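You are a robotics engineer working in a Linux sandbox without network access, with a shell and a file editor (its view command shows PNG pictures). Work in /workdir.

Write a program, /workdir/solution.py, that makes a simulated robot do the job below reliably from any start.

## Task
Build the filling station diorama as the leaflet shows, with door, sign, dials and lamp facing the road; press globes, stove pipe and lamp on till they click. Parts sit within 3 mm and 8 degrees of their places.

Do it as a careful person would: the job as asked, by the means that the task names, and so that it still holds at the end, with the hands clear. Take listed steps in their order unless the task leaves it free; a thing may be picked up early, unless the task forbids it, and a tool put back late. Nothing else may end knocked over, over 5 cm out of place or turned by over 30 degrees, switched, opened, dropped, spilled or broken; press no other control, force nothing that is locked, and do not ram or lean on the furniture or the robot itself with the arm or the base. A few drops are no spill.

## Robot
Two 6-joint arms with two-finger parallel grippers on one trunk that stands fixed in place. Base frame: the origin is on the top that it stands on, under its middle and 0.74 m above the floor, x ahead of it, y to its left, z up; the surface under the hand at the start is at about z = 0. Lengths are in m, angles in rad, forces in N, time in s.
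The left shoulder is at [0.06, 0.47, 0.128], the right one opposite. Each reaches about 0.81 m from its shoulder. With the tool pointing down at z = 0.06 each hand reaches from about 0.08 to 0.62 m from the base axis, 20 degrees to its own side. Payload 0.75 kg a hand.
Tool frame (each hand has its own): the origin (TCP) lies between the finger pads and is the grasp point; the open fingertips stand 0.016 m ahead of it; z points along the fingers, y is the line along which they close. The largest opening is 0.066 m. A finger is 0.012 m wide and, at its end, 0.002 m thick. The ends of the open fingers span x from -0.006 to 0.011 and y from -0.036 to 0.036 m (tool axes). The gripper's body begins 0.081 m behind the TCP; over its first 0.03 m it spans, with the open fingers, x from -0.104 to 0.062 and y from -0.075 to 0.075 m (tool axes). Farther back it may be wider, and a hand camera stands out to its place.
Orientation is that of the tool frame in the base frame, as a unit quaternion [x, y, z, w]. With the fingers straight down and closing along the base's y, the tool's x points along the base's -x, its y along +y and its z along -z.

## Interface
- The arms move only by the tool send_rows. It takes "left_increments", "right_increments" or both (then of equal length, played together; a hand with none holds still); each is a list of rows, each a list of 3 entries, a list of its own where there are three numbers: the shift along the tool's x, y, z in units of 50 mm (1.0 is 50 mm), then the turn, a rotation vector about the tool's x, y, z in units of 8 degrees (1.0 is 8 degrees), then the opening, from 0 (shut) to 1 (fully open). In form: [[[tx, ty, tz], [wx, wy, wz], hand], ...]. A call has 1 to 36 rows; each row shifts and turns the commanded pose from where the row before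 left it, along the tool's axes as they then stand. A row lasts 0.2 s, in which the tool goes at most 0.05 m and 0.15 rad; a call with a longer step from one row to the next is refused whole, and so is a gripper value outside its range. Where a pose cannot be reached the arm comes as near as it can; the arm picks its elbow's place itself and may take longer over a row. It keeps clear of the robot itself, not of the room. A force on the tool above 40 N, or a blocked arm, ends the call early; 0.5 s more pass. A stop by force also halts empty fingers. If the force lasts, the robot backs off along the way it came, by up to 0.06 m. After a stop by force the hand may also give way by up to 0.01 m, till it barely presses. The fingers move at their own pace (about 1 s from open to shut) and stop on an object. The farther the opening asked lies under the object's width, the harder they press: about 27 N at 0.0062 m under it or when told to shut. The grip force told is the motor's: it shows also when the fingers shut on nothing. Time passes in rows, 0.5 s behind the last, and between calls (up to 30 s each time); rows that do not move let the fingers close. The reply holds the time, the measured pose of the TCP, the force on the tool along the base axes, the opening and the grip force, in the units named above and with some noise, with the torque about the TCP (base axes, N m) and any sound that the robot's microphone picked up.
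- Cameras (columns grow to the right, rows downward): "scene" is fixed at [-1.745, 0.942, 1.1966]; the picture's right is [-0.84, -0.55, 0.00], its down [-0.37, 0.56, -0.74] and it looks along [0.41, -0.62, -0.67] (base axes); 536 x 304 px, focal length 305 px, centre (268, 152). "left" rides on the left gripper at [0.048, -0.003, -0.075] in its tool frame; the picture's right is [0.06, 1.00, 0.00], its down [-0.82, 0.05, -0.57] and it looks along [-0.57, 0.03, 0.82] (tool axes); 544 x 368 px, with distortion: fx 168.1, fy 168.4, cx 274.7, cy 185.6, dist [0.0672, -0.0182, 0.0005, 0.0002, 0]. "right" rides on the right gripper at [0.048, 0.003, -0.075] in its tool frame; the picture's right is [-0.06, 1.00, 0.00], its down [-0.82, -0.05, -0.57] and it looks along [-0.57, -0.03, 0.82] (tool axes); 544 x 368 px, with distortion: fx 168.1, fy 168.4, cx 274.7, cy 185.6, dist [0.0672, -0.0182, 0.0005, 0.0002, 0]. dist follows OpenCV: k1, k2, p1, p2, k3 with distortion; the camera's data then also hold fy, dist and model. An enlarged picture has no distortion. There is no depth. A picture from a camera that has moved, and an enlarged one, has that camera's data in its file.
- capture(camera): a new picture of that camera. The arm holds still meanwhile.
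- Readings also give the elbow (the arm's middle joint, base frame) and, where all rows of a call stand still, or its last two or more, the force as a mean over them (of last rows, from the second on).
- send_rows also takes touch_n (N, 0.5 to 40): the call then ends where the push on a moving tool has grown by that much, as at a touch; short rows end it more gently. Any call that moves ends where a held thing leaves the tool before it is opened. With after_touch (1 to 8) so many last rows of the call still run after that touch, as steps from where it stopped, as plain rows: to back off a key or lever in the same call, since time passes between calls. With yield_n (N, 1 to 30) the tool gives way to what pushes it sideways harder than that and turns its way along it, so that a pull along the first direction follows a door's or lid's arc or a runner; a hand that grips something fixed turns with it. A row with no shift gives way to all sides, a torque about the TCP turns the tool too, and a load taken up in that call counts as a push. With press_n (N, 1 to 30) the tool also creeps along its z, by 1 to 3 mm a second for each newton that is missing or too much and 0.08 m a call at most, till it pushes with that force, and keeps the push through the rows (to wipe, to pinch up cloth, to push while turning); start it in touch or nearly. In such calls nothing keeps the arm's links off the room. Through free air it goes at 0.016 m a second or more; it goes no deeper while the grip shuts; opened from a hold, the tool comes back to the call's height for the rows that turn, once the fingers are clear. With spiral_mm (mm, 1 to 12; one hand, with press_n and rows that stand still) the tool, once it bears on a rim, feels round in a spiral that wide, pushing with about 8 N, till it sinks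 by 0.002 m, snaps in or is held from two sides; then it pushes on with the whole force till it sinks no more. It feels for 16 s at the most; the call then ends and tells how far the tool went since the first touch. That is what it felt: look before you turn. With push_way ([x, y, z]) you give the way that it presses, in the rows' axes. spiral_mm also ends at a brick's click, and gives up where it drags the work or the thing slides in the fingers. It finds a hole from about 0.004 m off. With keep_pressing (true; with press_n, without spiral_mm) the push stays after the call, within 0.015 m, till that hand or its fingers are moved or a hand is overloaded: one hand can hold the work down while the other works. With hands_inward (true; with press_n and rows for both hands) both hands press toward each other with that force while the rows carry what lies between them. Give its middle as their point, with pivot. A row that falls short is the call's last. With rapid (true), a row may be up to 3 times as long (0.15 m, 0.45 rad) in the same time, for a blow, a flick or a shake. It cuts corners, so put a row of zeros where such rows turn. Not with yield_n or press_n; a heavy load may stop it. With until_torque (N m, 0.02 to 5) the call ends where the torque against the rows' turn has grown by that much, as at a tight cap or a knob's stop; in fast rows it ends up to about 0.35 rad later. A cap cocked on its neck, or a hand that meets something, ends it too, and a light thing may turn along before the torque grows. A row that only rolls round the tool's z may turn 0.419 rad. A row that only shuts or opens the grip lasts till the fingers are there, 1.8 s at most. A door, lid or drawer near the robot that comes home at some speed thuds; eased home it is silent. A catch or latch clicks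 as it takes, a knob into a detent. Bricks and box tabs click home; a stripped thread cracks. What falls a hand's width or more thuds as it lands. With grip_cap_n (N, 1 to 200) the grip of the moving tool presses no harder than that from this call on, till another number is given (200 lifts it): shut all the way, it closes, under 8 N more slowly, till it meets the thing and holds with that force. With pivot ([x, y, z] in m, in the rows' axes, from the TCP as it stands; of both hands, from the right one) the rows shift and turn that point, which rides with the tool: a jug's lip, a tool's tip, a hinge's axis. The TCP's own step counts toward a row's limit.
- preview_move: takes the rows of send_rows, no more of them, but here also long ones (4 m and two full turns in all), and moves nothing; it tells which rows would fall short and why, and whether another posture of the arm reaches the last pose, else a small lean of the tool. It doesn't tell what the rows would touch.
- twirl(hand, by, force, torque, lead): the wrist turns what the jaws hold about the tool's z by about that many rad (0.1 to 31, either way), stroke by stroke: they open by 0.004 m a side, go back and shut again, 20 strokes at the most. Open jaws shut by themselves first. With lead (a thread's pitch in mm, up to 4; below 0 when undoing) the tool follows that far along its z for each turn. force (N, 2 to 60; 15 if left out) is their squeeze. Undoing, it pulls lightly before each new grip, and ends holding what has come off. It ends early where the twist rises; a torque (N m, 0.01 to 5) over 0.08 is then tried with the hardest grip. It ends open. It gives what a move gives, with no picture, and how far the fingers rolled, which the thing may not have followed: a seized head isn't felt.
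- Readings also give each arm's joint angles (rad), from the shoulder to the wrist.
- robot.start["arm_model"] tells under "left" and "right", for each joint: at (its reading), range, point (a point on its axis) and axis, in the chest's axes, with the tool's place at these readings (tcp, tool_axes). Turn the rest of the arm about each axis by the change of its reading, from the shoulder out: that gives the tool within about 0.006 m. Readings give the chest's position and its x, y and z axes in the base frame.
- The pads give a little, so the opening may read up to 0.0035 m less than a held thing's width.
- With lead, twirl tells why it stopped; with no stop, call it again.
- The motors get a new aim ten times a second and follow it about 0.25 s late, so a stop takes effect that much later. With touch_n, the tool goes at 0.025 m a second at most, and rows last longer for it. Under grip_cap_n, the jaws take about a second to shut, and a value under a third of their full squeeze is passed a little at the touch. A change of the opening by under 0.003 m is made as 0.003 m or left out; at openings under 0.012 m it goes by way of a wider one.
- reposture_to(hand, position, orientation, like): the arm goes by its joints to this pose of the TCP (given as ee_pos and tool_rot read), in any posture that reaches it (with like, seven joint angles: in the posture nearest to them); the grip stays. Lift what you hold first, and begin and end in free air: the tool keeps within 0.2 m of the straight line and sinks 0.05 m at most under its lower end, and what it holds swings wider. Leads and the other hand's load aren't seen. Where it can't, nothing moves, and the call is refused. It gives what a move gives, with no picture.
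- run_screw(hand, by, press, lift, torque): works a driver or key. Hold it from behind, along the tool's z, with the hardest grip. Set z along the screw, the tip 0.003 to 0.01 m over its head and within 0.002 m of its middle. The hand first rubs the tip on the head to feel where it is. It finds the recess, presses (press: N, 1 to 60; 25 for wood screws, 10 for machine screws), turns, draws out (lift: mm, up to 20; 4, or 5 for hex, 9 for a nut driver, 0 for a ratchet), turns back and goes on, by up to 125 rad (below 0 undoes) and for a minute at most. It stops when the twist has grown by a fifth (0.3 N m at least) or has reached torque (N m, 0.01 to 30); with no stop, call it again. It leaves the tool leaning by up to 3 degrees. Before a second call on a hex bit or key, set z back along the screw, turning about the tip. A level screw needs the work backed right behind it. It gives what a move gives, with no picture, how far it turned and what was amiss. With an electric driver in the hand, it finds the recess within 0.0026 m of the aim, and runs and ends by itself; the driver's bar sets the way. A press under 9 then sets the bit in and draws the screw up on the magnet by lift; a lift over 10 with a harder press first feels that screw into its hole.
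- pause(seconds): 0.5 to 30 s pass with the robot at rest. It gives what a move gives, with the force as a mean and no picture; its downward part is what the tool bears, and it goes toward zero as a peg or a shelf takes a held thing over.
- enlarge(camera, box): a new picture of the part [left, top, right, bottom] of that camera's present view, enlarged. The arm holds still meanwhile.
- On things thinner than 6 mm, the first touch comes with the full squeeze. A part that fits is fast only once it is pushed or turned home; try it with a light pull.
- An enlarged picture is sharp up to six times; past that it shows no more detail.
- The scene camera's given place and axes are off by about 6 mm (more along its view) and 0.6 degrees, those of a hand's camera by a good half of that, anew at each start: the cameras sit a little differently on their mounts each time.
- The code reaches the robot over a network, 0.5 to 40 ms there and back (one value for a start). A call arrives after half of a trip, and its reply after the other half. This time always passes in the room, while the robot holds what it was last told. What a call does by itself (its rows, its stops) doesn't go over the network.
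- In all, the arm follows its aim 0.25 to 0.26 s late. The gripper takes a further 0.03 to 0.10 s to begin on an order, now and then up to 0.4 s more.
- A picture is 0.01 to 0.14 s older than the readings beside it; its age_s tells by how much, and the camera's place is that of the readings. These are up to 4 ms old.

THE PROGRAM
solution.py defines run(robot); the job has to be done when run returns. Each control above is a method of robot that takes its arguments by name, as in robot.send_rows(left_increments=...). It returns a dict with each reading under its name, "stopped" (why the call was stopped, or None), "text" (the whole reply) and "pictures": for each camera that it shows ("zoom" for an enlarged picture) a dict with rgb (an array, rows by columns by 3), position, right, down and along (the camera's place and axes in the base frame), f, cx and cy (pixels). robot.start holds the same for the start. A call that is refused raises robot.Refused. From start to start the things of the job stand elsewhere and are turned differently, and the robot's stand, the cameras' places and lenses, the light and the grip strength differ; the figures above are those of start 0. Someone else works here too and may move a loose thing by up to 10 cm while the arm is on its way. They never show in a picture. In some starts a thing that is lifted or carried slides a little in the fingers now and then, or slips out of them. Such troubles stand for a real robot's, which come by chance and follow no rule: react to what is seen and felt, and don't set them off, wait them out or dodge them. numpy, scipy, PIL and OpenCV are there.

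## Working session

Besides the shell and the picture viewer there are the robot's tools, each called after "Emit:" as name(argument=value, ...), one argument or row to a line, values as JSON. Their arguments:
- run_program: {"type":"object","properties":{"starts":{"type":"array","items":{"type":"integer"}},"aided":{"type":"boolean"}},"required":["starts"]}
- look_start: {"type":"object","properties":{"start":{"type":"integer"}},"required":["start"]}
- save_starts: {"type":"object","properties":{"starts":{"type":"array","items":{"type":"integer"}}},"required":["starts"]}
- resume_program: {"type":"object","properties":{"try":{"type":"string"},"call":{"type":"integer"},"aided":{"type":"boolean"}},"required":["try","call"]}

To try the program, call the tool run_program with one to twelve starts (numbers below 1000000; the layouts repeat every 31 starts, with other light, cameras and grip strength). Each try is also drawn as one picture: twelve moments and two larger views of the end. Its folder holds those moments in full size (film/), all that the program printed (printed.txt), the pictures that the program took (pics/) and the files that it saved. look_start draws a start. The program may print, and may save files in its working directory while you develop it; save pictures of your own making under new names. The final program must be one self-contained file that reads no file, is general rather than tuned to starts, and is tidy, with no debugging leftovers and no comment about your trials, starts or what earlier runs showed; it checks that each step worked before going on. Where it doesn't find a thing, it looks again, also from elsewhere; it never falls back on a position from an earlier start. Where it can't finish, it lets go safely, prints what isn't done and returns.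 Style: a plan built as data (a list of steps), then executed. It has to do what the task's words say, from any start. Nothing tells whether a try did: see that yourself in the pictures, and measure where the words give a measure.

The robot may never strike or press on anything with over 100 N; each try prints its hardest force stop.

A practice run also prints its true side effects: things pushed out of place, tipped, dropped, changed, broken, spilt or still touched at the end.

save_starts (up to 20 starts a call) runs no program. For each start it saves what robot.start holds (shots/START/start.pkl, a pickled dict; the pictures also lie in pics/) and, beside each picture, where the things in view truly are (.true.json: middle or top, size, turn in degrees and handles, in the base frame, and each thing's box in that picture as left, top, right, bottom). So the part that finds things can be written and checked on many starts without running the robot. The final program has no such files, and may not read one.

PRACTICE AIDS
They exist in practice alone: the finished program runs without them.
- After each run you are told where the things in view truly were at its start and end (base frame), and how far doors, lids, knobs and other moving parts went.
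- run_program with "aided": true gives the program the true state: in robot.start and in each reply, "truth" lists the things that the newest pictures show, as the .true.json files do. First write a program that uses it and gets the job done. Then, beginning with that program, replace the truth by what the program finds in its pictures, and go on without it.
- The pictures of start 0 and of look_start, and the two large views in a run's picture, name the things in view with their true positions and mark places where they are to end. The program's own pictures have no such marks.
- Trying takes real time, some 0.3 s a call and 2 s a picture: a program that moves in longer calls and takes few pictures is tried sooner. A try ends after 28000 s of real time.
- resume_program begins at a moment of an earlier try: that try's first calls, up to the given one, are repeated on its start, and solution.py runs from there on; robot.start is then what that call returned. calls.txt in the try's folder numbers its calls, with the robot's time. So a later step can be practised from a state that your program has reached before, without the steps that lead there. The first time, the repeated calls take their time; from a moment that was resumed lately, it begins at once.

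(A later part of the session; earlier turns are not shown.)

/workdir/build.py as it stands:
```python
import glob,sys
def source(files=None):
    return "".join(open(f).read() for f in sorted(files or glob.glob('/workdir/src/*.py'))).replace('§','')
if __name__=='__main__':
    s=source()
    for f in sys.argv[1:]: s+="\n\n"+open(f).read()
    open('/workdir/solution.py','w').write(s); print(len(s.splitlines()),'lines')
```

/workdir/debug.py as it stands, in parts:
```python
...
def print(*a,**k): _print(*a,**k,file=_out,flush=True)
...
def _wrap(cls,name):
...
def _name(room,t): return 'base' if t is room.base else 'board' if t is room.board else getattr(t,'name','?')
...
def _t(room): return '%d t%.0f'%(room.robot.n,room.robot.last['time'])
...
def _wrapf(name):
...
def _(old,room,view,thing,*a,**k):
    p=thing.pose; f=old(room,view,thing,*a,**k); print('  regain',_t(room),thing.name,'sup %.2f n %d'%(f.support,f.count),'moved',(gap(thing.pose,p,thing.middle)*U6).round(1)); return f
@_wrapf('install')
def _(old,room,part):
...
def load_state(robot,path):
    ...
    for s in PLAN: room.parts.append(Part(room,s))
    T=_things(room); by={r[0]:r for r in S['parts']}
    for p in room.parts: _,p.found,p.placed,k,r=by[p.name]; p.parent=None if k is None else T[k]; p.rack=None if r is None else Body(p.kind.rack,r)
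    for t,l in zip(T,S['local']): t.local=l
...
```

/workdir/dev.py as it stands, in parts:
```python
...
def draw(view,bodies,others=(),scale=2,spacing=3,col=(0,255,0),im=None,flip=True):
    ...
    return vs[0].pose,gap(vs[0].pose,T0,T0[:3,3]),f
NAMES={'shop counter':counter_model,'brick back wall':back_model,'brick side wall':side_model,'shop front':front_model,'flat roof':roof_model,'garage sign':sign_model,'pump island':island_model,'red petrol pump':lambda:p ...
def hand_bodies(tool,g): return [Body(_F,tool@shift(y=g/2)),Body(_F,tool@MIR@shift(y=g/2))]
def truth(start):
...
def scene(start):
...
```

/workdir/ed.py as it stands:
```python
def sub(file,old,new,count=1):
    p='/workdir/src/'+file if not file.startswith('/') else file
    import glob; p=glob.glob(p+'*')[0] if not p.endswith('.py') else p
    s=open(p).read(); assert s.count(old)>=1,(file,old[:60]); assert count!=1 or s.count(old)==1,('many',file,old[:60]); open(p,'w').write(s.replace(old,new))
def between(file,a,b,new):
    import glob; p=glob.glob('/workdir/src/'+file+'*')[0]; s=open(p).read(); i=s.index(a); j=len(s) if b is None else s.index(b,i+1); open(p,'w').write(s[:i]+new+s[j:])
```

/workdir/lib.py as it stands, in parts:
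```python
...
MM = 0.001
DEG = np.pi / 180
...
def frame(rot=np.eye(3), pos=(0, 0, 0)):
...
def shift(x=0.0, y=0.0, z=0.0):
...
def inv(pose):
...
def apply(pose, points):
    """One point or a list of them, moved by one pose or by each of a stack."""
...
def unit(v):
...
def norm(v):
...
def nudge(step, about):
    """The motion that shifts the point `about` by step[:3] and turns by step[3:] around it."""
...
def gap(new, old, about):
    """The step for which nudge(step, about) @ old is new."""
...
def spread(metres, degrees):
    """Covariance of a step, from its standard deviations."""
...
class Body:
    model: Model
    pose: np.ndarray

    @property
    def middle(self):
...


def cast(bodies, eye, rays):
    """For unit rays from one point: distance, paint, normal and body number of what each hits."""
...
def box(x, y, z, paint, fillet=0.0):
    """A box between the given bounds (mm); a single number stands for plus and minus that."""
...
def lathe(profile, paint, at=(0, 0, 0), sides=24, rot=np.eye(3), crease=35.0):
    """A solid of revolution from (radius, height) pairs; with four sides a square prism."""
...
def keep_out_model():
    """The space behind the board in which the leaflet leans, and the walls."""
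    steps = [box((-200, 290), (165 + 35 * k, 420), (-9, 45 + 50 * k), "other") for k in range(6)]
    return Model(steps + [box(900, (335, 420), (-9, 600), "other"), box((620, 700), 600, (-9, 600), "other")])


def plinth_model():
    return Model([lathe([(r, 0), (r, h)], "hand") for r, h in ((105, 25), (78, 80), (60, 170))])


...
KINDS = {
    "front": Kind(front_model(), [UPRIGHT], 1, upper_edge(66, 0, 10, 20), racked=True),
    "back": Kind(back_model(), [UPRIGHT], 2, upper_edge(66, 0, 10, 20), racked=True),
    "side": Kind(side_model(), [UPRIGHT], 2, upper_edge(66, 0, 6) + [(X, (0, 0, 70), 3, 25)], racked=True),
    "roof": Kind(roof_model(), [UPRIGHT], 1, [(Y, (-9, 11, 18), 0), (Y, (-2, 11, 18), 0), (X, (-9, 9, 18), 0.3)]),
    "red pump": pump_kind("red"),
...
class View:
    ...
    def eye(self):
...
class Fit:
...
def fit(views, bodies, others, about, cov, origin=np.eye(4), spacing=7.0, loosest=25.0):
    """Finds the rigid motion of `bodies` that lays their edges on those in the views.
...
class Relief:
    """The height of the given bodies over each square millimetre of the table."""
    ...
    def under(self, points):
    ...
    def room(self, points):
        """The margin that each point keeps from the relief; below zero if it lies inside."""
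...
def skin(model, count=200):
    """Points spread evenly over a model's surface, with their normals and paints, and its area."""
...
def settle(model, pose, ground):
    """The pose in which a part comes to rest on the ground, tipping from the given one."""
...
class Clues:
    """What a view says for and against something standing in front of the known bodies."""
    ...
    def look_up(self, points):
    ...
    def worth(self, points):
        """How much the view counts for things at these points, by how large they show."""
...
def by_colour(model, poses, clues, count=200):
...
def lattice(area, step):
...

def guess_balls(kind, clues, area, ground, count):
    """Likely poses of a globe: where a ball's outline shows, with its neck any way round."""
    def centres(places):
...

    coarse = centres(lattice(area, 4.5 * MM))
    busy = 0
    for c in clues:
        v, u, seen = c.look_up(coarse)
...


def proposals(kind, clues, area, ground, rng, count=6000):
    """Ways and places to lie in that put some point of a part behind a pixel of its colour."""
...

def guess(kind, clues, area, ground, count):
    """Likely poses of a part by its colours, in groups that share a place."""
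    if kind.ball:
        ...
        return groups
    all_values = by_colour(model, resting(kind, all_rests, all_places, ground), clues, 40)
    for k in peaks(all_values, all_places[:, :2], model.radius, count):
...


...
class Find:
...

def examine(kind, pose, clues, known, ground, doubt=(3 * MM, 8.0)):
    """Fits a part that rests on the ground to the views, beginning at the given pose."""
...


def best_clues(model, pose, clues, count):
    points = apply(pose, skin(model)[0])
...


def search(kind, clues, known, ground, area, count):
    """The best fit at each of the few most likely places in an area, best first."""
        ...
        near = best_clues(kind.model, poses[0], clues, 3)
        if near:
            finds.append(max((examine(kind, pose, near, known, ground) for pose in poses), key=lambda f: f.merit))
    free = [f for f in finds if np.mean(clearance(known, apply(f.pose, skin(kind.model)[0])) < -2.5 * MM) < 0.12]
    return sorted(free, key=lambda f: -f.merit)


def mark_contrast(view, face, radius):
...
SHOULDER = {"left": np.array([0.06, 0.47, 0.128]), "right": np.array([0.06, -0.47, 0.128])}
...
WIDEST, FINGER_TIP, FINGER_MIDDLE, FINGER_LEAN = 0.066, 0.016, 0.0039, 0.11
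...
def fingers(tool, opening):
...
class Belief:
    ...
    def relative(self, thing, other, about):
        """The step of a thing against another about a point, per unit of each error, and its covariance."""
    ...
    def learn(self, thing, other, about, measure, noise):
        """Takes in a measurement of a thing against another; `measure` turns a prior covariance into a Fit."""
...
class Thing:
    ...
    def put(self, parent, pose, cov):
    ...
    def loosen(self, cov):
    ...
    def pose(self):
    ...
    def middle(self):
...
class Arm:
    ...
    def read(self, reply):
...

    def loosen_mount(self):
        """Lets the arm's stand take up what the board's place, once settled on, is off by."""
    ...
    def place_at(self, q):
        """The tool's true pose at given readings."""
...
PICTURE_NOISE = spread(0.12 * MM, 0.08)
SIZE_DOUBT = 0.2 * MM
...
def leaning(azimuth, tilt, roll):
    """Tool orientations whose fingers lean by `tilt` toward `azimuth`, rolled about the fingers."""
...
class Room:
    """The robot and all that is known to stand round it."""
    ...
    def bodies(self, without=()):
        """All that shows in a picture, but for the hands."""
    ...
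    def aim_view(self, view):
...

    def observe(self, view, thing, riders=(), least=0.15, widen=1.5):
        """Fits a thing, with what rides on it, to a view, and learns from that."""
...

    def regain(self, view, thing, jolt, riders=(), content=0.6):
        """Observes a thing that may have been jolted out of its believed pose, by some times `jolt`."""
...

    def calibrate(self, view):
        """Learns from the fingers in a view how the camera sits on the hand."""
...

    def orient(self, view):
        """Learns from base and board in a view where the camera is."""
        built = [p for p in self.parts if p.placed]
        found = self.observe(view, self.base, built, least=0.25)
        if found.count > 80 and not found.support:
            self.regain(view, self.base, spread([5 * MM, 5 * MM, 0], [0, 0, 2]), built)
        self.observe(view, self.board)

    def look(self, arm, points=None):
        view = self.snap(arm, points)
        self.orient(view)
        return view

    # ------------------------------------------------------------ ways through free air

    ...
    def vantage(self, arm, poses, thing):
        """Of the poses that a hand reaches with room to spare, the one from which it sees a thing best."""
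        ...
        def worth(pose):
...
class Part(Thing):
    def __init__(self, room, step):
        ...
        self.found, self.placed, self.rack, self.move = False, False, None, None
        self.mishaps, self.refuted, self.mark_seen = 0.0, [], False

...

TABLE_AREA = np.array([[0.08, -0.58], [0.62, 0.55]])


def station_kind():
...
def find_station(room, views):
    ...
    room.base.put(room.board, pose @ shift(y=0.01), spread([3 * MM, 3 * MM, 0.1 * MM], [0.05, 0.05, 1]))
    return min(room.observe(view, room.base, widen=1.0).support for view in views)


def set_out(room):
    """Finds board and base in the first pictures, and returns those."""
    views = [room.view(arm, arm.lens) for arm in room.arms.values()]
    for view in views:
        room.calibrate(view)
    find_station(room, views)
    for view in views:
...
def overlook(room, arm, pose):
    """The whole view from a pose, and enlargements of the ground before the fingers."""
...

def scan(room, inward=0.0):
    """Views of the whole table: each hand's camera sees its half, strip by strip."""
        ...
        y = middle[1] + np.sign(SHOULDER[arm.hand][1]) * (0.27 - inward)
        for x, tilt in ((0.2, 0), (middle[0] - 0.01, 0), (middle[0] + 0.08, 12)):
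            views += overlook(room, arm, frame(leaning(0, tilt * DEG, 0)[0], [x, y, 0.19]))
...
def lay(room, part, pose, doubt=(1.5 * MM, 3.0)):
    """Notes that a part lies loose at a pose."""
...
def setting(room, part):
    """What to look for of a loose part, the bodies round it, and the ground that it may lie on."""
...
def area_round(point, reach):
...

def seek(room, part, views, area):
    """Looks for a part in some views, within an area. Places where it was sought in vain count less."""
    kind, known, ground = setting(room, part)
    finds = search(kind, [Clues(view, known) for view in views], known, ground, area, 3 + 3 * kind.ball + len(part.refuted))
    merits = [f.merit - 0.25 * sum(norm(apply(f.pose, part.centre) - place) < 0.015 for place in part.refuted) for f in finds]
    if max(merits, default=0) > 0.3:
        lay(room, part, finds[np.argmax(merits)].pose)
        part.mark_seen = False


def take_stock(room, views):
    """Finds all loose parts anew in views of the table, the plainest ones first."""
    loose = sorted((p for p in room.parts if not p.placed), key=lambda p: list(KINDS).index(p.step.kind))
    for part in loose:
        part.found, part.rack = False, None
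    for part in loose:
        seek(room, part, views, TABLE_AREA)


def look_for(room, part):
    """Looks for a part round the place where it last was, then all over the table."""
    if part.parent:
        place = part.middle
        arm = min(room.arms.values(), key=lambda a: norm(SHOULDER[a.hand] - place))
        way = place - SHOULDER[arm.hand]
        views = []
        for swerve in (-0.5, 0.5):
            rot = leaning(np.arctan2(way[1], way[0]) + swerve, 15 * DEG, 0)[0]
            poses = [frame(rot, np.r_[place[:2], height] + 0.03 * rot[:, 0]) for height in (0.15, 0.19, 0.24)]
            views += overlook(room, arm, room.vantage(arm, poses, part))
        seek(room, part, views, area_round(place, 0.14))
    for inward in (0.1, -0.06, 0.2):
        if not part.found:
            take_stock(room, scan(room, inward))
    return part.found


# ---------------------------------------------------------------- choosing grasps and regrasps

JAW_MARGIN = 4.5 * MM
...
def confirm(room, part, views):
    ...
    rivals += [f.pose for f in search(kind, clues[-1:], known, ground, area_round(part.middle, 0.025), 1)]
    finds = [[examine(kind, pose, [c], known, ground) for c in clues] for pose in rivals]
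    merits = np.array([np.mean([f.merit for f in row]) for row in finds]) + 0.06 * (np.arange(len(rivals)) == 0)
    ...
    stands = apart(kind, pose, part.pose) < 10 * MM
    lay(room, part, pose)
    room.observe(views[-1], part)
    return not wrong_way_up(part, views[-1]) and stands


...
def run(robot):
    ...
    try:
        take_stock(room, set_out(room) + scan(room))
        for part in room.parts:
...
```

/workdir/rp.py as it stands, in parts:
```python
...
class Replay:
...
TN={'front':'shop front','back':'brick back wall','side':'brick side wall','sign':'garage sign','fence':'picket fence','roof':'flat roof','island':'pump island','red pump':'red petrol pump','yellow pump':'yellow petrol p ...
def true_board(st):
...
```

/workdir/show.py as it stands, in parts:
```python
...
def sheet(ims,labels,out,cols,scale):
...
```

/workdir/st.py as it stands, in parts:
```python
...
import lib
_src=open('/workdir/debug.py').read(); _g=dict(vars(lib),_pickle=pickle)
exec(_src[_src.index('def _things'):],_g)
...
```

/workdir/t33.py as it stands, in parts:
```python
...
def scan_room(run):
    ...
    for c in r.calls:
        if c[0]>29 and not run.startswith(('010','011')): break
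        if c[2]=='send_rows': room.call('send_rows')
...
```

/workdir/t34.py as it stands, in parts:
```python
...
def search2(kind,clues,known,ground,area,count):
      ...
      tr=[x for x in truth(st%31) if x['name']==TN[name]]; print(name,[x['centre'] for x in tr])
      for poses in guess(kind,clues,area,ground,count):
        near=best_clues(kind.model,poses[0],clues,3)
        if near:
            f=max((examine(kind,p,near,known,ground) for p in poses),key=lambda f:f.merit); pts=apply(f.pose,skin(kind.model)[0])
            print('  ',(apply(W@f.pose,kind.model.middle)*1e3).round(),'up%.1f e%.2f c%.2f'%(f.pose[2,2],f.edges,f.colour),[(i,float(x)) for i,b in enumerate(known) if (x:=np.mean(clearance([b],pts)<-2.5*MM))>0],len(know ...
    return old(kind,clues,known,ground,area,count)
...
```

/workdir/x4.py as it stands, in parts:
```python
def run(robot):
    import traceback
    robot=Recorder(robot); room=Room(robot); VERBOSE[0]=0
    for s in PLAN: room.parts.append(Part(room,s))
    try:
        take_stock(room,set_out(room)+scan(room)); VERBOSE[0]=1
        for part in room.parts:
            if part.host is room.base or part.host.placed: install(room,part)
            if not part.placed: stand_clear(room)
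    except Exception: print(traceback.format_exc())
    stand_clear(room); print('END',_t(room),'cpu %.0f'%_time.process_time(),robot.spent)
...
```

```bash
cd /workdir && cat > t35.py <<'E'
"t35.py run 'view idx' : scan views with true bodies drawn"
from t33 import *
ims=[];lab=[]
for a in sys.argv[1:]:
    run,idx=a.split(':'); run=run.replace('_','_start'); st=int(run.split('start')[1]); room,V=scan_room(run); W=inv(true_board(st)@inv(room.board.pose))
    B=[Body(b.model,W@b.pose) for b in scene(st%31) if b.name not in('board','diorama base')]+room.bodies()[1:3]+room.bounds[1:]
    for k in eval('['+idx+']'): ims.append(draw(V[k],B,[TABLE],.85,6)); lab.append(f'{a} {k}')
sheet(ims,lab,'v/a.png',3,1)
E
python t35.py 015_1:2,3,4,5 011_25:9,10 && python - <<'E'
from rp import *
d=sorted((round(min(norm(np.array(t['centre'][:2])-s[:2]) for s in SHOULDER.values()),3),t['name'],st) for st in range(31) for t in truth(st) if t['name'] in TN.values())
print(d[:6])
E
```

```text
[(0.134, 'oil drum', 25), (0.135, 'shop counter', 2), (0.137, 'oil drum', 24), (0.146, 'pump globe', 18), (0.16, 'oil drum', 3), (0.16, 'shop counter', 13)]
```

View /workdir/v/a.png

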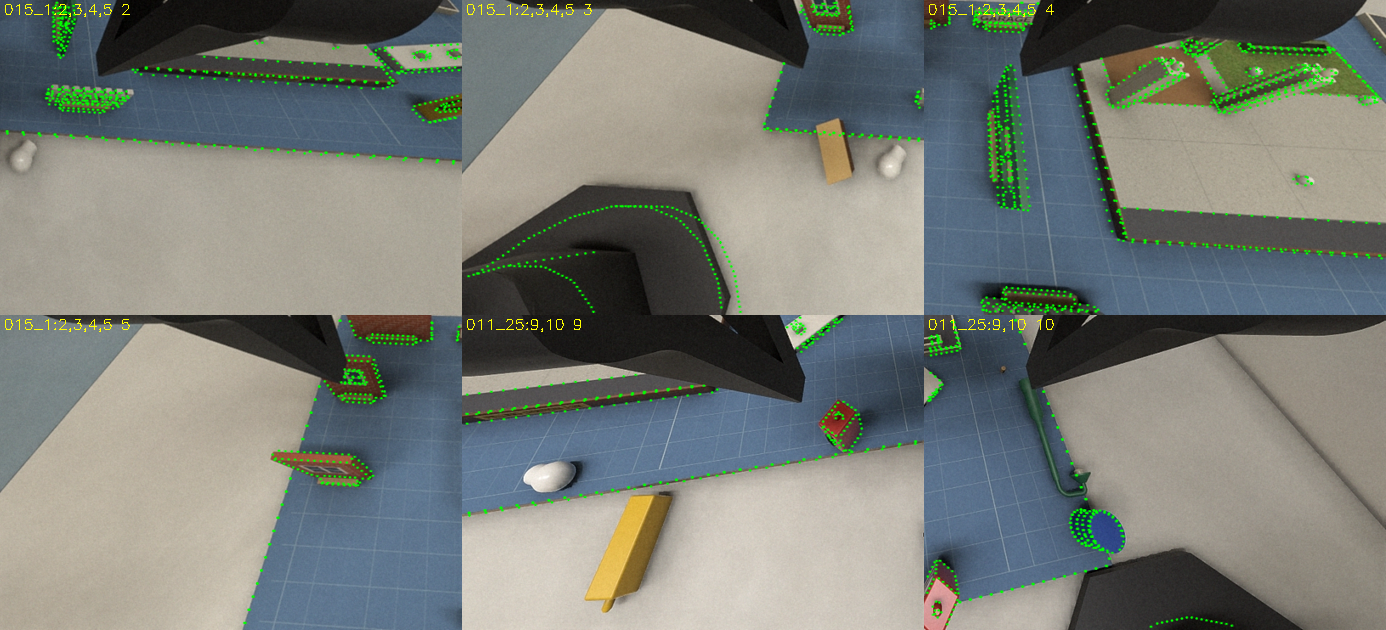

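```bash
cd /workdir && cat > t36.py <<'E'
from t33 import *
_v=Room.view
def view(room,arm,pic): v=_v(room,arm,pic); v.q=arm.q.copy(); return v
Room.view=view
for run in sys.argv[1:]:
    run=run.replace('_','_start'); st=int(run.split('start')[1]); room,V=scan_room(run); W=room.base.pose@shift(y=-.01)@inv(true_board(st))
    B=[Body(b.model,W@b.pose) for b in scene(st%31)]; out=[[],[]]
    for v in V:
        g=v.eye+v.pose[:3,2]*min(v.eye[2]/max(-v.pose[2,2],.2),.4)
        f=fit([v],B,[TABLE],g,spread(5*MM,.7)); T=inv(f.move)@v.pose; P=v.arm.place_at(v.q)@v.arm.camera.local
        out[0].append('%4.1f'%(1e3*norm(gap(v.pose,T,g)[:3]))); out[1].append('%4.1f'%(1e3*norm(gap(P,T,g)[:3])))
    print(run,*out[0]); print(' '*len(run),*out[1],[np.degrees(a.errors[0]).round(1) for a in room.arms.values()])
E
(python t36.py 015_1 015_0 011_2 > /tmp/a.txt 2>&1 & python t36.py 011_4 011_14 011_25 > /tmp/b.txt 2>&1; wait); cat /tmp/a.txt /tmp/b.txt | cut -c1-220
```

```text
015_start1 10.8  3.3  4.1  5.2  1.0  0.9  2.1  2.2  1.4  8.1  7.7  1.8  1.0  1.9  1.4  3.0
            5.6  3.5  3.9  3.6  1.7  2.2  3.4  3.8  0.6  4.5  3.9  1.8  1.6  0.8  1.2  2.1 [array([ 0.1,  0. ,  0.1, -2.6,  1.1, -2.2]), array([-2.6,  0.1, -0.1,  4. , -0.1, -2.7])]
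015_start0  5.1  4.4  3.4  2.2  2.2  0.8  1.0  0.5  0.6  2.9  3.4  0.8  0.6  1.6  1.2  2.2
            5.7  1.3  2.2  2.2  1.4  1.2  3.0  2.9  0.8  1.0  1.0  0.6  0.5  1.9  0.5  1.5 [array([ 0.2, -0.1,  0. , -1.5,  0.4,  1.8]), array([-1.3,  0.1,  0.3,  1.2, -0.7, -2.2])]
011_start2 14.4  3.2  3.5  5.1  1.0  0.7  1.1  1.9  1.1  1.6  1.2  0.9  1.5  1.8  1.7  1.0
            4.8  5.5  3.5  4.8  1.8  1.6  3.3  2.6  4.1  4.2  2.1  1.9  3.4  4.3  2.6  1.2 [array([-2.7,  0.4,  0. ,  5.5,  0.9, -5.9]), array([ 0. ,  0.1, -0.2, -3.5, -0.1,  1.6])]
011_start4  2.5 11.1  6.5  2.4  3.8  4.2  6.7  6.2  2.7  6.1 13.5 13.5  5.1  5.9  9.1 18.4
           27.5 15.3 18.9 14.1  7.8 11.2 11.9 11.4  2.6  7.3 15.3 17.0  8.9 10.7  7.9 18.7 [array([ 1.6,  0.4,  1.5, -5.8, -1.9,  1. ]), array([-1.4, -3. ,  2.1,  1.6,  3.2,  3.3])]
011_start14  3.0  0.8  0.9  1.5  0.3  0.3  0.5  0.6  1.5  1.1  0.6  0.9  1.4  1.6  0.9  1.0
             1.7  0.7  1.2  1.1  0.8  0.7  0.9  0.6  1.1  1.2  0.5  0.6  1.4  1.2  0.8  1.0 [array([-1.3,  0.2, -0.2,  1.3, -1. , -1.7]), array([ 0.3,  0.1,  0.1, -2.3,  1.1, -0.2])]
011_start25  6.2  2.3  4.2  5.2  0.9  1.5  2.0  1.0  3.7  3.4  1.5  1.6  2.4  2.5  1.9  3.0
            24.0  7.2  1.3  2.3  1.1  1.4  2.8  2.2  2.3  3.9  1.4  1.6  5.2  5.2  2.0  2.7 [array([ 0.7,  0.3, -0.3,  3.5, -0.7, -1.8]), array([-0.9,  0.2,  0.4,  4.8,  0.8, -2.7])]
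```

```bash
cd /workdir && cat > t37.py <<'E'
from t33 import *
U6=np.r_[[1000]*3,[180/np.pi]*3]; np.set_printoptions(precision=1)
_o=Room.observe
def obs(room,view,thing,*a,**k):
    f=_o(room,view,thing,*a,**k); print(view.arm.hand[0],round(view.f),'base' if thing is room.base else 'board','%.2f'%f.support,f.count,(gap(f.move,np.eye(4),view.eye+.15*view.pose[:3,2])*U6),'base',gap(room.base.pose,room.board.pose@shift(y=.01),room.base.middle)[[0,1,5]]*[1000,1000,57.3]); return f
Room.observe=obs
run=sys.argv[1].replace('_','_start'); r=Replay(run); room=Room(r); V=set_out(room)
print(room.board.pose[:3,3]*1e3,true_board(int(run.split('start')[1]))[:3,3]*1e3)
sheet([draw(v,room.bodies()[1:],[TABLE],1.3,4) for v in V],['l','r'],'v/a.png',2,1)
E
python t37.py 011_4
```

```text
l 179 base 0.28 276 [-10.4 -12.9  -1.2   3.9  -2.8  -2.7] base [-0.2 -0.4 -0.1]
r 179 base 0.52 286 [ 1.2 16.6  2.5  0.2 -2.4  1.6] base [-0.2 -0.3 -0.1]
l 179 base 0.59 301 [-1.1 -2.9  0.   0.1  0.1  0.1] base [ 1.7 -1.3 -0.1]
l 179 board 0.77 85 [ 3.  -1.8 -1.2 -0.3 -0.6 -0.2] base [-2.3  1.5  0. ]
r 179 base 0.55 285 [ 0.3  1.1  0.8 -0.1  0.2  0.6] base [-2.4  1.3 -0. ]
r 179 board 0.81 86 [-1.  -0.7 -3.1  0.5 -0.4 -0.1] base [-2.6  0.8  0. ]
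[378.2 -13.1   9. ] [365.  -9.   9.]
```

```bash
cd /workdir && cat > t38.py <<'E'
exec(open('t37.py').read().split('run=sys')[0])
run=sys.argv[1].replace('_','_start'); room,V=scan_room(run)
sheet([draw(V[k],room.bodies()[1:],[TABLE],.85,4) for k in eval(sys.argv[2])],sys.argv[2].split(','),'v/a.png',3,1)
E
python t38.py 011_4 2,3,4,5,6,7 | sed -n 7,30p | tr -s ' '
```

```text
l 179 base 0.41 62 [-17.4 -14.4 1.1 -0.2 -0.3 -0.3] base [-2.6 0.5 0. ]
l 179 board 0.22 94 [-8. -3.5 3.8 -0.2 -0.3 0.4] base [-2.1 1.4 0. ]
l 299 base 0.55 97 [ 0.3 -2. 2.6 0.2 0.3 0.1] base [-2. 1.5 0. ]
l 299 board 0.46 54 [ 0.2 1.2 -0.9 -0.1 -0.1 -0.3] base [-1.6 1.6 0. ]
l 311 base 0.00 0 [0. 0. 0. 0. 0. 0.] base [-1.6 1.6 0. ]
l 311 board 0.64 43 [ 0.2 0.1 -0.4 -0. -0.1 -0.1] base [-1.6 1.6 0.1]
l 179 base 0.29 324 [-0.5 4.3 0.4 0.7 0.6 0.2] base [-1.4 3.5 0.1]
l 179 board 0.00 48 [-0. -0. 0.2 0. -0.1 -0. ] base [-1.4 3.5 0.1]
l 299 base 0.32 561 [-1. 0.5 -0.7 -0.2 -0.5 -0.1] base [-1.4 3.1 0.1]
l 299 board 0.00 6 [ 0. 0. -0. -0. -0. -0.] base [-1.4 3.1 0.1]
l 311 base 0.00 0 [0. 0. 0. 0. 0. 0.] base [-1.4 3.1 0.1]
l 311 board 0.27 64 [-1.6 -3.3 0.5 0.1 0.3 0.3] base [-0.9 5.6 0. ]
l 179 base 0.00 166 [ 0.4 0.1 -0.3 0. 0.1 -0.1] base [-0.9 5.6 0. ]
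l 179 base 0.65 248 [ 0. -1.3 2.3 0.6 -0.2 -0.1] base [ 3.1 31.9 -0. ]
l 179 board 0.40 68 [-0.5 -0.2 0. 0.4 0. -0.4] base [ 4.7 31. 0.2]
l 299 base 0.65 534 [-0.5 0.4 1.1 0.2 0.1 -0.1] base [ 4.3 31.8 0.2]
l 299 board 0.81 54 [-0.2 -0.5 0.1 0.2 0. -0.3] base [ 5. 31.7 0.4]
l 311 base 0.00 0 [0. 0. 0. 0. 0. 0.] base [ 5. 31.7 0.4]
l 311 board 0.00 64 [-0. 0. -0.1 -0. 0. 0. ] base [ 5. 31.7 0.4]
r 179 base 0.29 13 [ 7.5 -7.6 0.2 0. -0. -0. ] base [ 5. 31.7 0.4]
r 179 board 0.62 89 [-8.3 -6.3 -0.2 0.1 0. -0.5] base [ 4.7 31.5 0.4]
r 299 base 0.00 0 [0. 0. 0. 0. 0. 0.] base [ 4.7 31.5 0.4]
r 299 board 0.34 60 [ 0.3 -0.3 -0.4 0. -0.1 0.1] base [ 4.8 31.6 0.4]
r 311 base 0.28 15 [ 0.7 -0.1 0.4 0.1 0.1 -0. ] base [ 5.1 31.6 0.4]
```

```bash
cd /workdir && python - <<'E'
from ed import *
between('55','    def observe(','    def regain','''    def focus(self, view, thing):
        """The point about which a thing is measured in a view."""
        return view.eye + 0.15 * view.pose[:3, 2] if thing in (self.board, self.base) else thing.middle

    def doubt(self, view, thing):
        return self.belief.relative(thing, view.arm.camera, self.focus(view, thing))[1]

    def match(self, view, thing, riders, cov, start=np.zeros(6)):
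        """Fits a thing, with what rides on it, to a view, beginning a step away from its believed pose."""
        about, things = self.focus(view, thing), (thing, *riders)
        moved = nudge(start, about)
        found = fit([view], [Body(t.model, moved @ t.pose) for t in things], self.bodies(things), apply(moved, about), cov)
        return Fit(found.move @ moved, found.cov, found.support, found.count)

    def observe(self, view, thing, riders=(), least=0.15, noise=PICTURE_NOISE):
        """Learns from how a thing shows in a view. The result has no support if it doesn't show well enough."""
        by_size = np.r_[(thing.middle - view.eye) * SIZE_DOUBT / thing.model.radius, 0, 0, 0]

        def measure(cov):
            found = self.match(view, thing, riders, 1.5 * cov)
            if found.support < least or found.count < 12:
                found.support = 0.0
            return found

        found = self.belief.learn(thing, view.arm.camera, self.focus(view, thing), measure, noise + np.outer(by_size, by_size))
        self.aim_view(view)
        return found

''')
between('55','    def regain(','    def calibrate','''    def regain(self, view, thing, jolt, content=0.6):
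        """Observes a thing that may have been jolted out of its believed pose, by some times `jolt`."""
        axes = block_diag(*[thing.parent.pose[:3, :3]] * 2)
        known = 1.5 * (self.doubt(view, thing) + PICTURE_NOISE)
        near = self.match(view, thing, (), known)
        if near.support < content and near.count >= 12:
            scale = np.repeat([1, thing.model.radius], 3)
            ways, sizes, _ = np.linalg.svd(jolt * np.outer(scale, scale))
            steps = [times * ways[:, k] * np.sqrt(sizes[k]) / scale for k in range(3) for times in (-3, -1.5, 1.5, 3)]
            tries = [self.match(view, thing, (), known + axes @ jolt @ axes.T, axes @ step) for step in [np.zeros(6)] + steps]
            far = max(tries, key=lambda f: f.support * min(1, f.count / (0.8 * near.count)))
            if far.support > max(near.support + 0.1, 0.3) and far.count > 0.6 * near.count:
                thing.put(thing.parent, far.move @ thing.pose, jolt / 9 + axes.T @ known @ axes)
        return self.observe(view, thing)

''')
between('55','    def orient(','    def look(','''    def orient(self, view):
        """Learns from base and board in a view where the camera is, and whether the base has been pushed."""
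        built = [p for p in self.parts if p.placed]
        if self.doubt(view, self.base)[:3, :3].trace() > (4 * MM) ** 2:
            self.observe(view, self.board, [self.base, *built], 0.3, spread(1.5 * MM, 0.5))
        found = self.observe(view, self.base, built, 0.36)
        if not found.support and found.count >= 12:
            if found.count > 80 and self.match(view, self.base, built, spread(12 * MM, 1.5)).support > 0.42:
                view.arm.loosen(0.6 * DEG)
                self.base.loosen(spread([8 * MM, 8 * MM, 0], [0, 0, 1.5]))
            self.observe(view, self.base, built, 0.22)
        self.observe(view, self.board, least=0.3)

''')
sub('50','''    def loosen_mount(self):''','''    def loosen(self, angle):
        offsets = slice(self.block.start, self.block.start + 6)
        self.belief.cov[offsets, offsets] += angle ** 2 * np.eye(6)

    def loosen_mount(self):''')
sub('60','''    return min(room.observe(view, room.base, widen=1.0).support for view in views)
''','''    for view in views:
        room.observe(view, room.board, [room.base], noise=spread(1.5 * MM, 0.5))
''')
sub('60','''for x, tilt in ((0.2, 0), (middle[0] - 0.01, 0), (middle[0] + 0.08, 12)):''','''for x, tilt in ((middle[0] - 0.01, 0), (0.2, 0), (middle[0] + 0.08, 12)):''')
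sub('20','''lathe([(r, 0), (r, h)], "hand") for r, h in ((105, 25), (78, 80), (60, 170))''','''lathe([(r, 0), (r, h)], "other") for r, h in ((112, 20), (78, 80), (60, 170))''')
between('35','def examine(','def best_clues','''def examine(kind, pose, clues, known, ground):
    """Fits a part that rests on the ground to one view, beginning at the given pose."""
    model = kind.model
    for shifts, turns in ((3 * MM, 8.0), (1.5 * MM, 3.0)):
        body = Body(model, settle(model, pose, ground))
        found = fit([clues.view], [body], known, body.middle, spread([shifts, shifts, 0.8 * MM], [2, 2, turns]), spacing=5.0)
        pose = found.move @ body.pose
        if found.support < 0.15:
            break
    points = apply(pose, skin(model)[0])
    shown = clues.worth(points[0]) * clues.look_up(points)[2].mean()
    colour = by_colour(model, pose[None], [clues])[0] / max(shown, 0.3)
    return Find(pose, found.support * min(1.0, found.count / 25), colour)


''')
sub('35','''    pose: np.ndarray
    cov: np.ndarray
    edges: float''','''    pose: np.ndarray
    edges: float''')
sub('35','''        if near:
            finds.append(max((examine(kind, pose, near, known, ground) for pose in poses), key=lambda f: f.merit))
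''','''        if near:
            firsts = sorted((examine(kind, pose, near[0], known, ground) for pose in poses), key=lambda f: -f.merit)
            rows = [[first] + [examine(kind, first.pose, c, known, ground) for c in near[1:]] for first in firsts[:3]]
            finds.append(max((Find(row[0].pose, *np.mean([(f.edges, f.colour) for f in row], 0)) for row in rows),
                             key=lambda f: f.merit))
''')
sub('70','examine(kind, pose, [c], known, ground)','examine(kind, pose, c, known, ground)')
E
sed -i "s/if c\[0\]>29 and not run.startswith(('010','011')): break/if c[0]>29 and not run.startswith(('010','011')) or c[2] not in('send_rows','capture','enlarge'): break/" t33.py
(python t36.py 015_1 015_0 011_2 > /tmp/a.txt 2>&1 & python t36.py 011_4 011_14 011_25 > /tmp/b.txt 2>&1; wait); cat /tmp/a.txt /tmp/b.txt | cut -c1-220 | grep start
(timeout 500 python t33.py 015_0 015_1 015_9 015_30 011_2 > /tmp/a.txt 2>&1 &  timeout 500 python t33.py 011_4 011_14 011_21 011_25 > /tmp/b.txt 2>&1; wait); cat /tmp/a.txt /tmp/b.txt | cut -c1-300
```

```text
015_start1  1.3  2.1  1.6  1.7  0.7  1.0  1.7  1.9  1.0  1.9  3.0  1.5  0.8  2.0  1.2  2.6
015_start0  4.3  2.4  2.8  8.3  1.3  0.1  1.2  0.8  0.6  0.9  2.2  0.7  0.5  1.7  0.7  1.9
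011_start2  5.2  1.3  2.8  4.1  0.8  0.5  0.9  1.7  1.1  1.4  0.7  0.7  1.7  2.1  1.3  0.8
011_start4  3.6  1.8  5.9  4.6  1.4  1.2  2.2  1.4  1.7  2.5  6.1  0.8  0.6  1.0  3.4  1.8
011_start14  1.6  1.3  1.4  1.9  0.4  0.2  0.6  0.5  1.4  1.1  0.4  0.6  1.5  1.5  0.9  1.0
011_start25  2.8  2.5  1.1  1.3  0.3  0.6  1.1  0.3  2.6  1.1  1.3  1.4  2.6  2.0  1.7  2.3
015_start0 16 base [ 0.4  0.3 -0. ] [] 6 50s
015_start1 16 base [0.6 1.1 0. ] ['fence 10', 'red pump 7', "yellow pump's globe 388"] 6 48s
015_start9 16 base [0.2 0.7 0.1] [] 5 53s
015_start30 16 base [0.5 0.4 0. ] ['red pump -1', 'yellow pump -1', "red pump's globe -1", "yellow pump's globe -1"] 5 49s
011_start2 16 base [0.4 0.7 0.1] ['fence -1', "red pump's globe 383"] 4 37s
011_start4 16 base [-0.1  1.2  0. ] ['red pump 5'] 5 49s
011_start14 16 base [ 0.3 -0.4  0.1] ['stove pipe -1', 'oil drum -1', 'fence 8', "red pump's globe -1", "yellow pump's globe -1"] 5 50s
011_start21 16 base [ 0.1 -0.2  0. ] ['stove pipe -1', 'red pump -1', 'lamp 21'] 5 49s
011_start25 16 base [ 0.4 -0.5  0.1] ['stove pipe NOT FOUND'] 5 50s
```

```bash
cd /workdir && sed -i 's/f=max((examine(kind,p,near,known,ground) for p in poses),key=lambda f:f.merit); pts/f=max((examine(kind,p,near[0],known,ground) for p in poses),key=lambda f:f.merit); more=" ".join("%.2f\/%.2f"%(g.edges,g.colour) for g in [examine(kind,f.pose,c,known,ground) for c in near[1:]]); pts/; s/,len(known))/,more,[V.index(c.view) for c in near])/' t34.py && ( (python t34.py 015_1 fence,globe; python t34.py 011_21 lamp) > /tmp/a.txt 2>&1 & (python t34.py 011_25 pipe; python t34.py 011_2 globe) > /tmp/b.txt 2>&1; wait); cat /tmp/a.txt /tmp/b.txt | cut -c1-200 | tr -s ' '
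```

```text
fence [[0.247, 0.196, 0.029]]
 [248. 205. 29.] up1.0 e0.34 c0.27 [] 0.43/0.20 [2, 0]
 [476. 200. 28.] up1.0 e0.33 c0.11 [] 0.28/0.16 [6, 4]
 [607. 258. 20.] up1.0 e0.21 c-0.02 [] 0.18/-0.01 [7, 6]
globe [[0.193, 0.257, 0.009]]
 [ 172. -264. 13.] up-1.0 e0.40 c0.01 [(14, 0.335)] 0.29/-0.12 [10, 9]
 [195. 255. 9.] up0.2 e0.58 c0.01 [] 0.56/0.01 [3, 2]
 [ 331. -255. 22.] up-1.0 e0.44 c-0.00 [(13, 0.215)] 0.18/0.00 [12, 10]
 [601. 236. 9.] up0.2 e0.18 c0.07 [] 0.26/0.08 [7, 6]
 [ 325. -210. 22.] up-1.0 e0.47 c-0.00 [(13, 0.225)] 0.22/-0.00 [12, 10]
 [ 194. -249. 13.] up-1.0 e0.30 c0.20 [(14, 0.355)] [10]
globe [[0.193, 0.257, 0.009]]
 [ 172. -264. 13.] up-1.0 e0.40 c0.01 [(14, 0.335)] 0.29/-0.12 [10, 9]
 [ 331. -255. 22.] up-1.0 e0.44 c-0.00 [(13, 0.215)] 0.18/0.00 [12, 10]
 [601. 236. 9.] up0.2 e0.18 c0.07 [] 0.26/0.08 [7, 6]
 [ 325. -210. 22.] up-1.0 e0.47 c-0.00 [(13, 0.225)] 0.22/-0.00 [12, 10]
 [ 194. -249. 13.] up-1.0 e0.30 c0.20 [(14, 0.355)] [10]
 [585. 256. 9.] up0.2 e0.27 c0.10 [] 0.24/0.10 [7, 6]
lamp [[0.429, -0.368, 0.017]]
 [ 416. -352. 17.] up-0.1 e0.74 c0.69 [(9, 0.11)] [12]
 [ 416. -352. 17.] up-0.1 e0.73 c0.68 [(9, 0.115)] [12]
 [ 429. -368. 17.] up-0.1 e0.70 c0.58 [] [12]
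pipe [[0.471, -0.456, 0.013]]
 [ 422. -325. 17.] up0.0 e0.18 c0.03 [(8, 0.29)] 0.14/0.04 [13, 12]
 [ 400. -317. 17.] up0.0 e0.22 c0.04 [(8, 0.275)] 0.15/0.02 [13, 12]
 [ 412. -325. 17.] up0.0 e0.19 c0.05 [(8, 0.29)] 0.17/0.03 [13, 12]
globe [[0.289, 0.162, 0.018]]
 [ 280. -277. 22.] up-1.0 e0.43 c-0.01 [(13, 0.205)] 0.28/-0.01 0.37/-0.01 [11, 9, 8]
 [289. 162. 18.] up0.2 e0.80 c0.61 [] 0.44/0.47 [4, 0]
 [ 189. -208. 18.] up0.2 e0.91 c0.63 [] [9]
 [ 298. -235. 22.] up-1.0 e0.44 c-0.00 [(13, 0.22)] 0.35/-0.01 [11, 9]
 [428. 227. 22.] up-1.0 e0.15 c-0.24 [] 0.07/-0.23 [6, 4]
 [ 280. -388. 18.] up0.2 e0.31 c-0.58 [] 0.08/-0.85 0.17/-0.44 [10, 14, 8]
globe [[0.289, 0.162, 0.018]]
 [ 280. -277. 22.] up-1.0 e0.43 c-0.01 [(13, 0.205)] 0.28/-0.01 0.37/-0.01 [11, 9, 8]
 [289. 162. 18.] up0.2 e0.80 c0.61 [] 0.44/0.47 [4, 0]
 [ 298. -235. 22.] up-1.0 e0.44 c-0.00 [(13, 0.22)] 0.35/-0.01 [11, 9]
 [428. 227. 22.] up-1.0 e0.15 c-0.24 [] 0.07/-0.23 [6, 4]
 [ 280. -388. 18.] up0.2 e0.31 c-0.58 [] 0.08/-0.85 0.17/-0.44 [10, 14, 8]
 [155. 501. 9.] up0.2 e0.38 c0.14 [] 0.39/0.13 [3, 5]
```

```bash
cd /workdir && python - <<'E'
from ed import *
sub('35','def guess_balls(kind, clues, area, ground, count):','def guess_balls(kind, clues, area, ground, vacant, count):')
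sub('35','''    coarse = centres(lattice(area, 4.5 * MM))
''','''    coarse = centres(lattice(area, 4.5 * MM))
    coarse = coarse[np.all([vacant(coarse + 5 * MM * way) for way in (X, Y, -X, -Y)], 0)]
''')
between('35','def guess(kind','    all_values = ','''def guess(kind, clues, known, area, ground, count):
    """Likely poses of a part by its colours, in groups that share a place."""
    taken = Relief(known)

    def vacant(points):
        return taken.under(points) < ground.under(points) + 2 * MM

    if kind.ball:
        return guess_balls(kind, clues, area, ground, vacant, count)
    rng, model, groups = np.random.default_rng(0), kind.model, []
    all_rests, all_places = proposals(kind, clues, area, ground, rng)
    all_rests, all_places = all_rests[vacant(all_places)], all_places[vacant(all_places)]
    if not len(all_rests):
        return groups
''')
sub('35','guess(kind, clues, area, ground, count):\n        near','guess(kind, clues, known, area, ground, count):\n        near')
sub('35','< -2.5 * MM) < 0.12]','< -2.5 * MM) < 0.08]')
E
sed -i 's/guess(kind,clues,area/guess(kind,clues,known,area/' t34.py; ( (python t34.py 015_1 globe) > /tmp/a.txt 2>&1 & (python t34.py 011_25 pipe) > /tmp/b.txt 2>&1; wait); cat /tmp/a.txt /tmp/b.txt | cut -c1-200 | tr -s ' '; python t35.py 011_25:12,13,14 015_1:10,12,14
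```

```text
globe [[0.193, 0.257, 0.009]]
 [195. 255. 9.] up0.2 e0.58 c0.01 [] 0.56/0.01 [3, 2]
 [ 202. -267. 9.] up0.2 e0.38 c-0.02 [(14, 0.13)] 0.25/-0.07 [10, 9]
 [601. 236. 9.] up0.2 e0.18 c0.07 [] 0.26/0.08 [7, 6]
 [205. 266. 11.] up-0.3 e0.42 c-0.04 [] 0.34/-0.02 [3, 2]
 [585. 256. 9.] up0.2 e0.27 c0.10 [] 0.24/0.10 [7, 6]
 [549. 268. 13.] up-1.0 e0.34 c0.03 [] 0.35/0.03 [7, 6]
globe [[0.193, 0.257, 0.009]]
 [ 202. -267. 9.] up0.2 e0.38 c-0.02 [(14, 0.13)] 0.25/-0.07 [10, 9]
 [601. 236. 9.] up0.2 e0.18 c0.07 [] 0.26/0.08 [7, 6]
 [585. 256. 9.] up0.2 e0.27 c0.10 [] 0.24/0.10 [7, 6]
 [549. 268. 13.] up-1.0 e0.34 c0.03 [] 0.35/0.03 [7, 6]
 [608. 255. 13.] up-1.0 e0.25 c0.07 [] 0.25/0.07 [7, 6]
 [ 188. -201. 9.] up0.2 e0.67 c0.01 [] [10]
pipe [[0.471, -0.456, 0.013]]
 [ 464. -455. 11.] up0.2 e0.19 c0.02 [] [0]
 [151. 500. 8.] up0.0 e0.48 c-0.01 [(23, 0.4)] [3]
 [ 464. -456. 12.] up0.2 e0.22 c0.03 [] [0]
```

View /workdir/v/a.png

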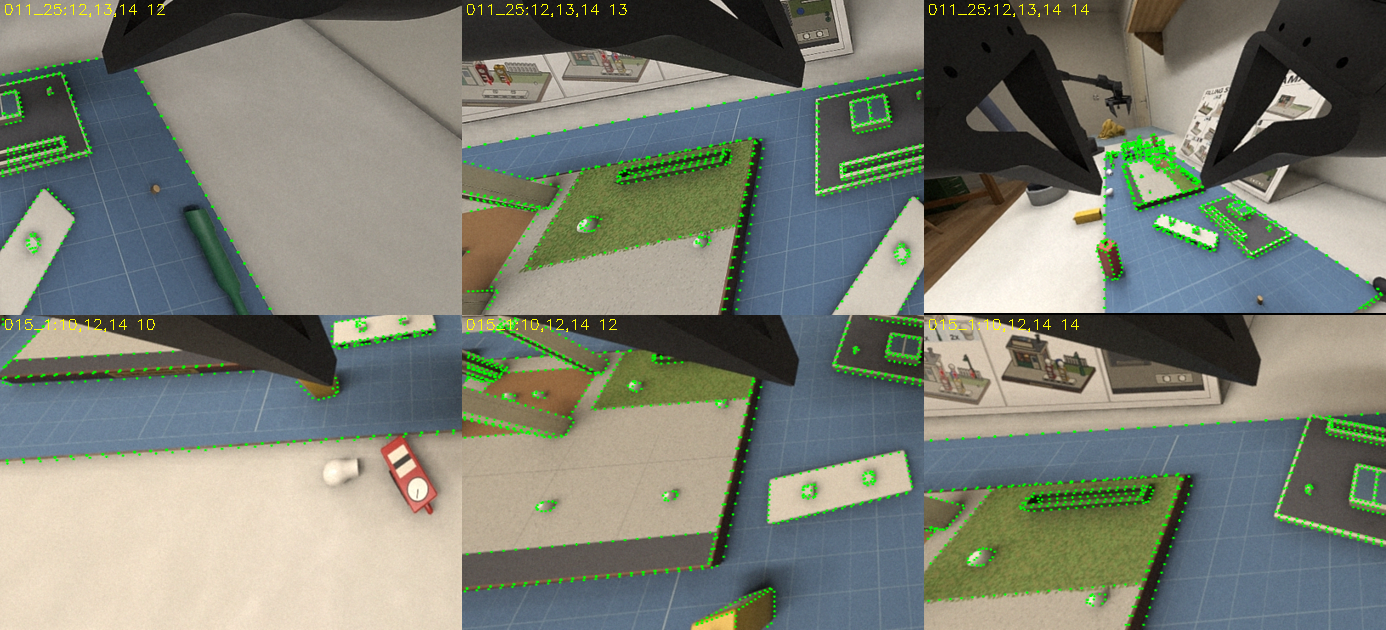

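```bash
cd /workdir && cat > t39.py <<'E'
from rp import *
room=Room(Replay('015_start0')); arm=room.arms['right']
def cover(strips,y0):
    xs=np.arange(.10,.56,.02); ys=np.arange(-.56,.0,.02)[::-1]; P=np.array([[x,y,.02] for x in xs[::-1] for y in ys]); n=np.zeros(len(P),int)
    for x,t in strips:
        T=frame(leaning(0,t*DEG,0)[0],[x,y0,.19]); C=T@arm.camera.local; ok=np.ones(len(P),bool)
        for d in (X,-X,Y,-Y):
            Q=P+.012*d; L=apply(inv(C),Q); px=L[:,:2]/L[:,2:]*168+[274,185]
            ok&=(px[:,0]>3)&(px[:,0]<541)&(px[:,1]>3)&(px[:,1]<193)&(cast(fingers(T,WIDEST),C[:3,3],unit(Q-C[:3,3]))[3]<0)
        n+=ok
    return [''.join(str(k) if k else '.' for k in r)+' %.2f'%x for r,x in zip(n.reshape(len(xs),-1),xs[::-1])]
m=.315
for a,b in zip(cover([(m-.01,0),(.2,0),(m+.08,12)],-.33),cover([(m-.02,0),(.19,0),(m+.06,6),(m+.11,16)],-.33)): print(a,'  ',b)
E
python t39.py
```

```text
1...........1111111111....... 0.56    11111111.....111111111.....11 0.56
1111.........111111111....... 0.54    11111111111.2221111111.111111 0.54
1111111......111111111......1 0.52    11111111111122222222221111111 0.52
1111111111...11111111....1111 0.50    22211111111112222222221111111 0.50
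11111111111111111111111111111 0.48    22222211111112222222211111111 0.48
11111111111111111111111111111 0.46    12222222211112222222211112222 0.46
11111111111121111111111111111 0.44    11222222222222222222222222222 0.44
.1111111111112222222221111111 0.42    11122222222233333333332222222 0.42
11221111111112222222211111111 0.40    22112222222223333333332222222 0.40
11122221111112222222211111122 0.38    12222211111112222222222222222 0.38
11112222222112222222221122222 0.36    11222222211112222222211112222 0.36
11111111111111111111222222222 0.34    11122222222222222222222222222 0.34
11111111111112222222221111111 0.32    11112222222233333222222222222 0.32
12211111111112222222211111111 0.30    22111111111112222222232222222 0.30
12222221111112222222211111112 0.28    12222111111112222222211111111 0.28
11222222221112222222211112222 0.26    11222222111112222222211111222 0.26
11122222222222222222222222222 0.24    11122222222212222222221222222 0.24
11111111111111222222222222222 0.22    11111222222222222222222222222 0.22
11111111111111111111111111111 0.20    11111111111111111111112222222 0.20
.1111111111111111111111111111 0.18    .1111111111111111111111111111 0.18
..111111111111111111111111111 0.16    ..111111111111111111111111111 0.16
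...11111111111111111111111111 0.14    ..111111111111111111111111111 0.14
.........11111111111111111111 0.12    ...11111111111111111111111111 0.12
..........................111 0.10    ..................11111111111 0.10
```

```bash
cd /workdir && python - <<'E'
from ed import *
sub('60','((middle[0] - 0.01, 0), (0.2, 0), (middle[0] + 0.08, 12))','((middle[0] + 0.06, 6), (middle[0] + 0.11, 16), (middle[0] - 0.02, 0), (0.19, 0))')
sub('60','def scan(room, inward=0.0):','def scan(room, inward):')
between('60','def seek(',None,'''def seek(room, part, views, area):
    """Looks for a part in some views, within an area. Places where it was sought in vain count less."""
    part.found, part.rack, part.mark_seen = False, None, False
    kind, known, ground = setting(room, part)
    finds = search(kind, [Clues(view, known) for view in views], known, ground, area, 3 + 5 * kind.ball + len(part.refuted))
    merits = [f.merit - 0.25 * sum(norm(apply(f.pose, part.centre) - place) < 0.015 for place in part.refuted) for f in finds]
    part.merit = max(merits, default=0.0)
    if part.merit > 0.3:
        lay(room, part, finds[np.argmax(merits)].pose)


def take_stock(room, views=()):
    """Scans the table, from other places if need be, till every loose part has shown clearly."""
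    for inward in (0.0, 0.1, -0.07):
        unsure = [p for p in room.parts if not p.placed and not (p.found and p.merit > CLEAR_FIND)]
        if unsure:
            views = [*views, *scan(room, inward)]
        for part in unsure:
            part.found, part.rack = False, None
        for part in sorted(unsure, key=lambda p: list(KINDS).index(p.step.kind)):
            seek(room, part, views, TABLE_AREA)


def look_for(room, part):
    """Looks for a part round the place where it last was, then all over the table."""
    if part.parent:
        place = part.middle
        arm = min(room.arms.values(), key=lambda a: norm(SHOULDER[a.hand] - place))
        way = place - SHOULDER[arm.hand]
        views, arm.asked = [], WIDEST
        for swerve in (-0.5, 0.5):
            rot = leaning(np.arctan2(way[1], way[0]) + swerve, 10 * DEG, 0)[0]
            poses = [frame(rot, np.r_[place[:2], height] + 0.02 * rot[:, 0]) for height in (0.15, 0.19, 0.24)]
            views += overlook(room, arm, room.vantage(arm, poses, part))
        seek(room, part, views, area_round(place, 0.14))
    if part.merit <= CLEAR_FIND or not part.found:
        take_stock(room)
    return part.found
''')
sub('60','''TABLE_AREA = np.array([[0.08, -0.58], [0.62, 0.55]])
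''','''TABLE_AREA = np.array([[0.08, -0.58], [0.62, 0.55]])
CLEAR_FIND = 0.44
''')
sub('58','self.mishaps, self.refuted, self.mark_seen = 0.0, [], False','self.merit, self.mishaps, self.refuted, self.mark_seen = 0.0, 0.0, [], False')
sub('90','take_stock(room, set_out(room) + scan(room))','take_stock(room, set_out(room))')
sub('20','box((-200, 290)','box((-290, 290)')
sub('70','''    lay(room, part, pose)
    room.observe(views[-1], part)
''','''    lay(room, part, pose)
    part.merit = merits.max()
    room.observe(views[-1], part)
''')
sub('/workdir/x4.py','take_stock(room,set_out(room)+scan(room))','take_stock(room,set_out(room))')
sub('/workdir/debug.py',"""    for p in room.parts: _,p.found,p.placed,k,r=by[p.name];""","""    for p in room.parts: p.merit=1.; _,p.found,p.placed,k,r=by[p.name];""")
sub('/workdir/debug.py',"print('  regain',_t(room),thing.name,","print('  regain',_t(room),_name(room,thing),")
sub('/workdir/debug.py',"""@_wrapf('install')""","""@_wrapf('mark_contrast')
def _(old,*a): r=old(*a); print('  mark %.2f'%r); return r
@_wrapf('seek')
def _(old,room,part,*a): old(room,part,*a); print('  seek',_t(room),part.name,'%.2f'%part.merit,(part.middle*1e3).round())
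@_wrap(Arm,'loosen')
def _(old,arm,*a): print('  LOOSEN',_t(arm.room),arm.hand); old(arm,*a)
@_wrapf('install')""")
E
grep -n "def _(old,kind,pose,clues" -A3 debug.py; python -m pyflakes lib.py 2>/dev/null | head; python -c "import dev" && python build.py debug.py x4.py
```

```text
52:def _(old,kind,pose,clues,*a,**k):
53-    f=old(kind,pose,clues,*a,**k)
54-    if _sys._getframe(2).f_code.co_name in('confirm','<listcomp>'): _ex.append('%.2f/%.2f'%(f.edges,f.colour))
55-    return f
2491 lines
```

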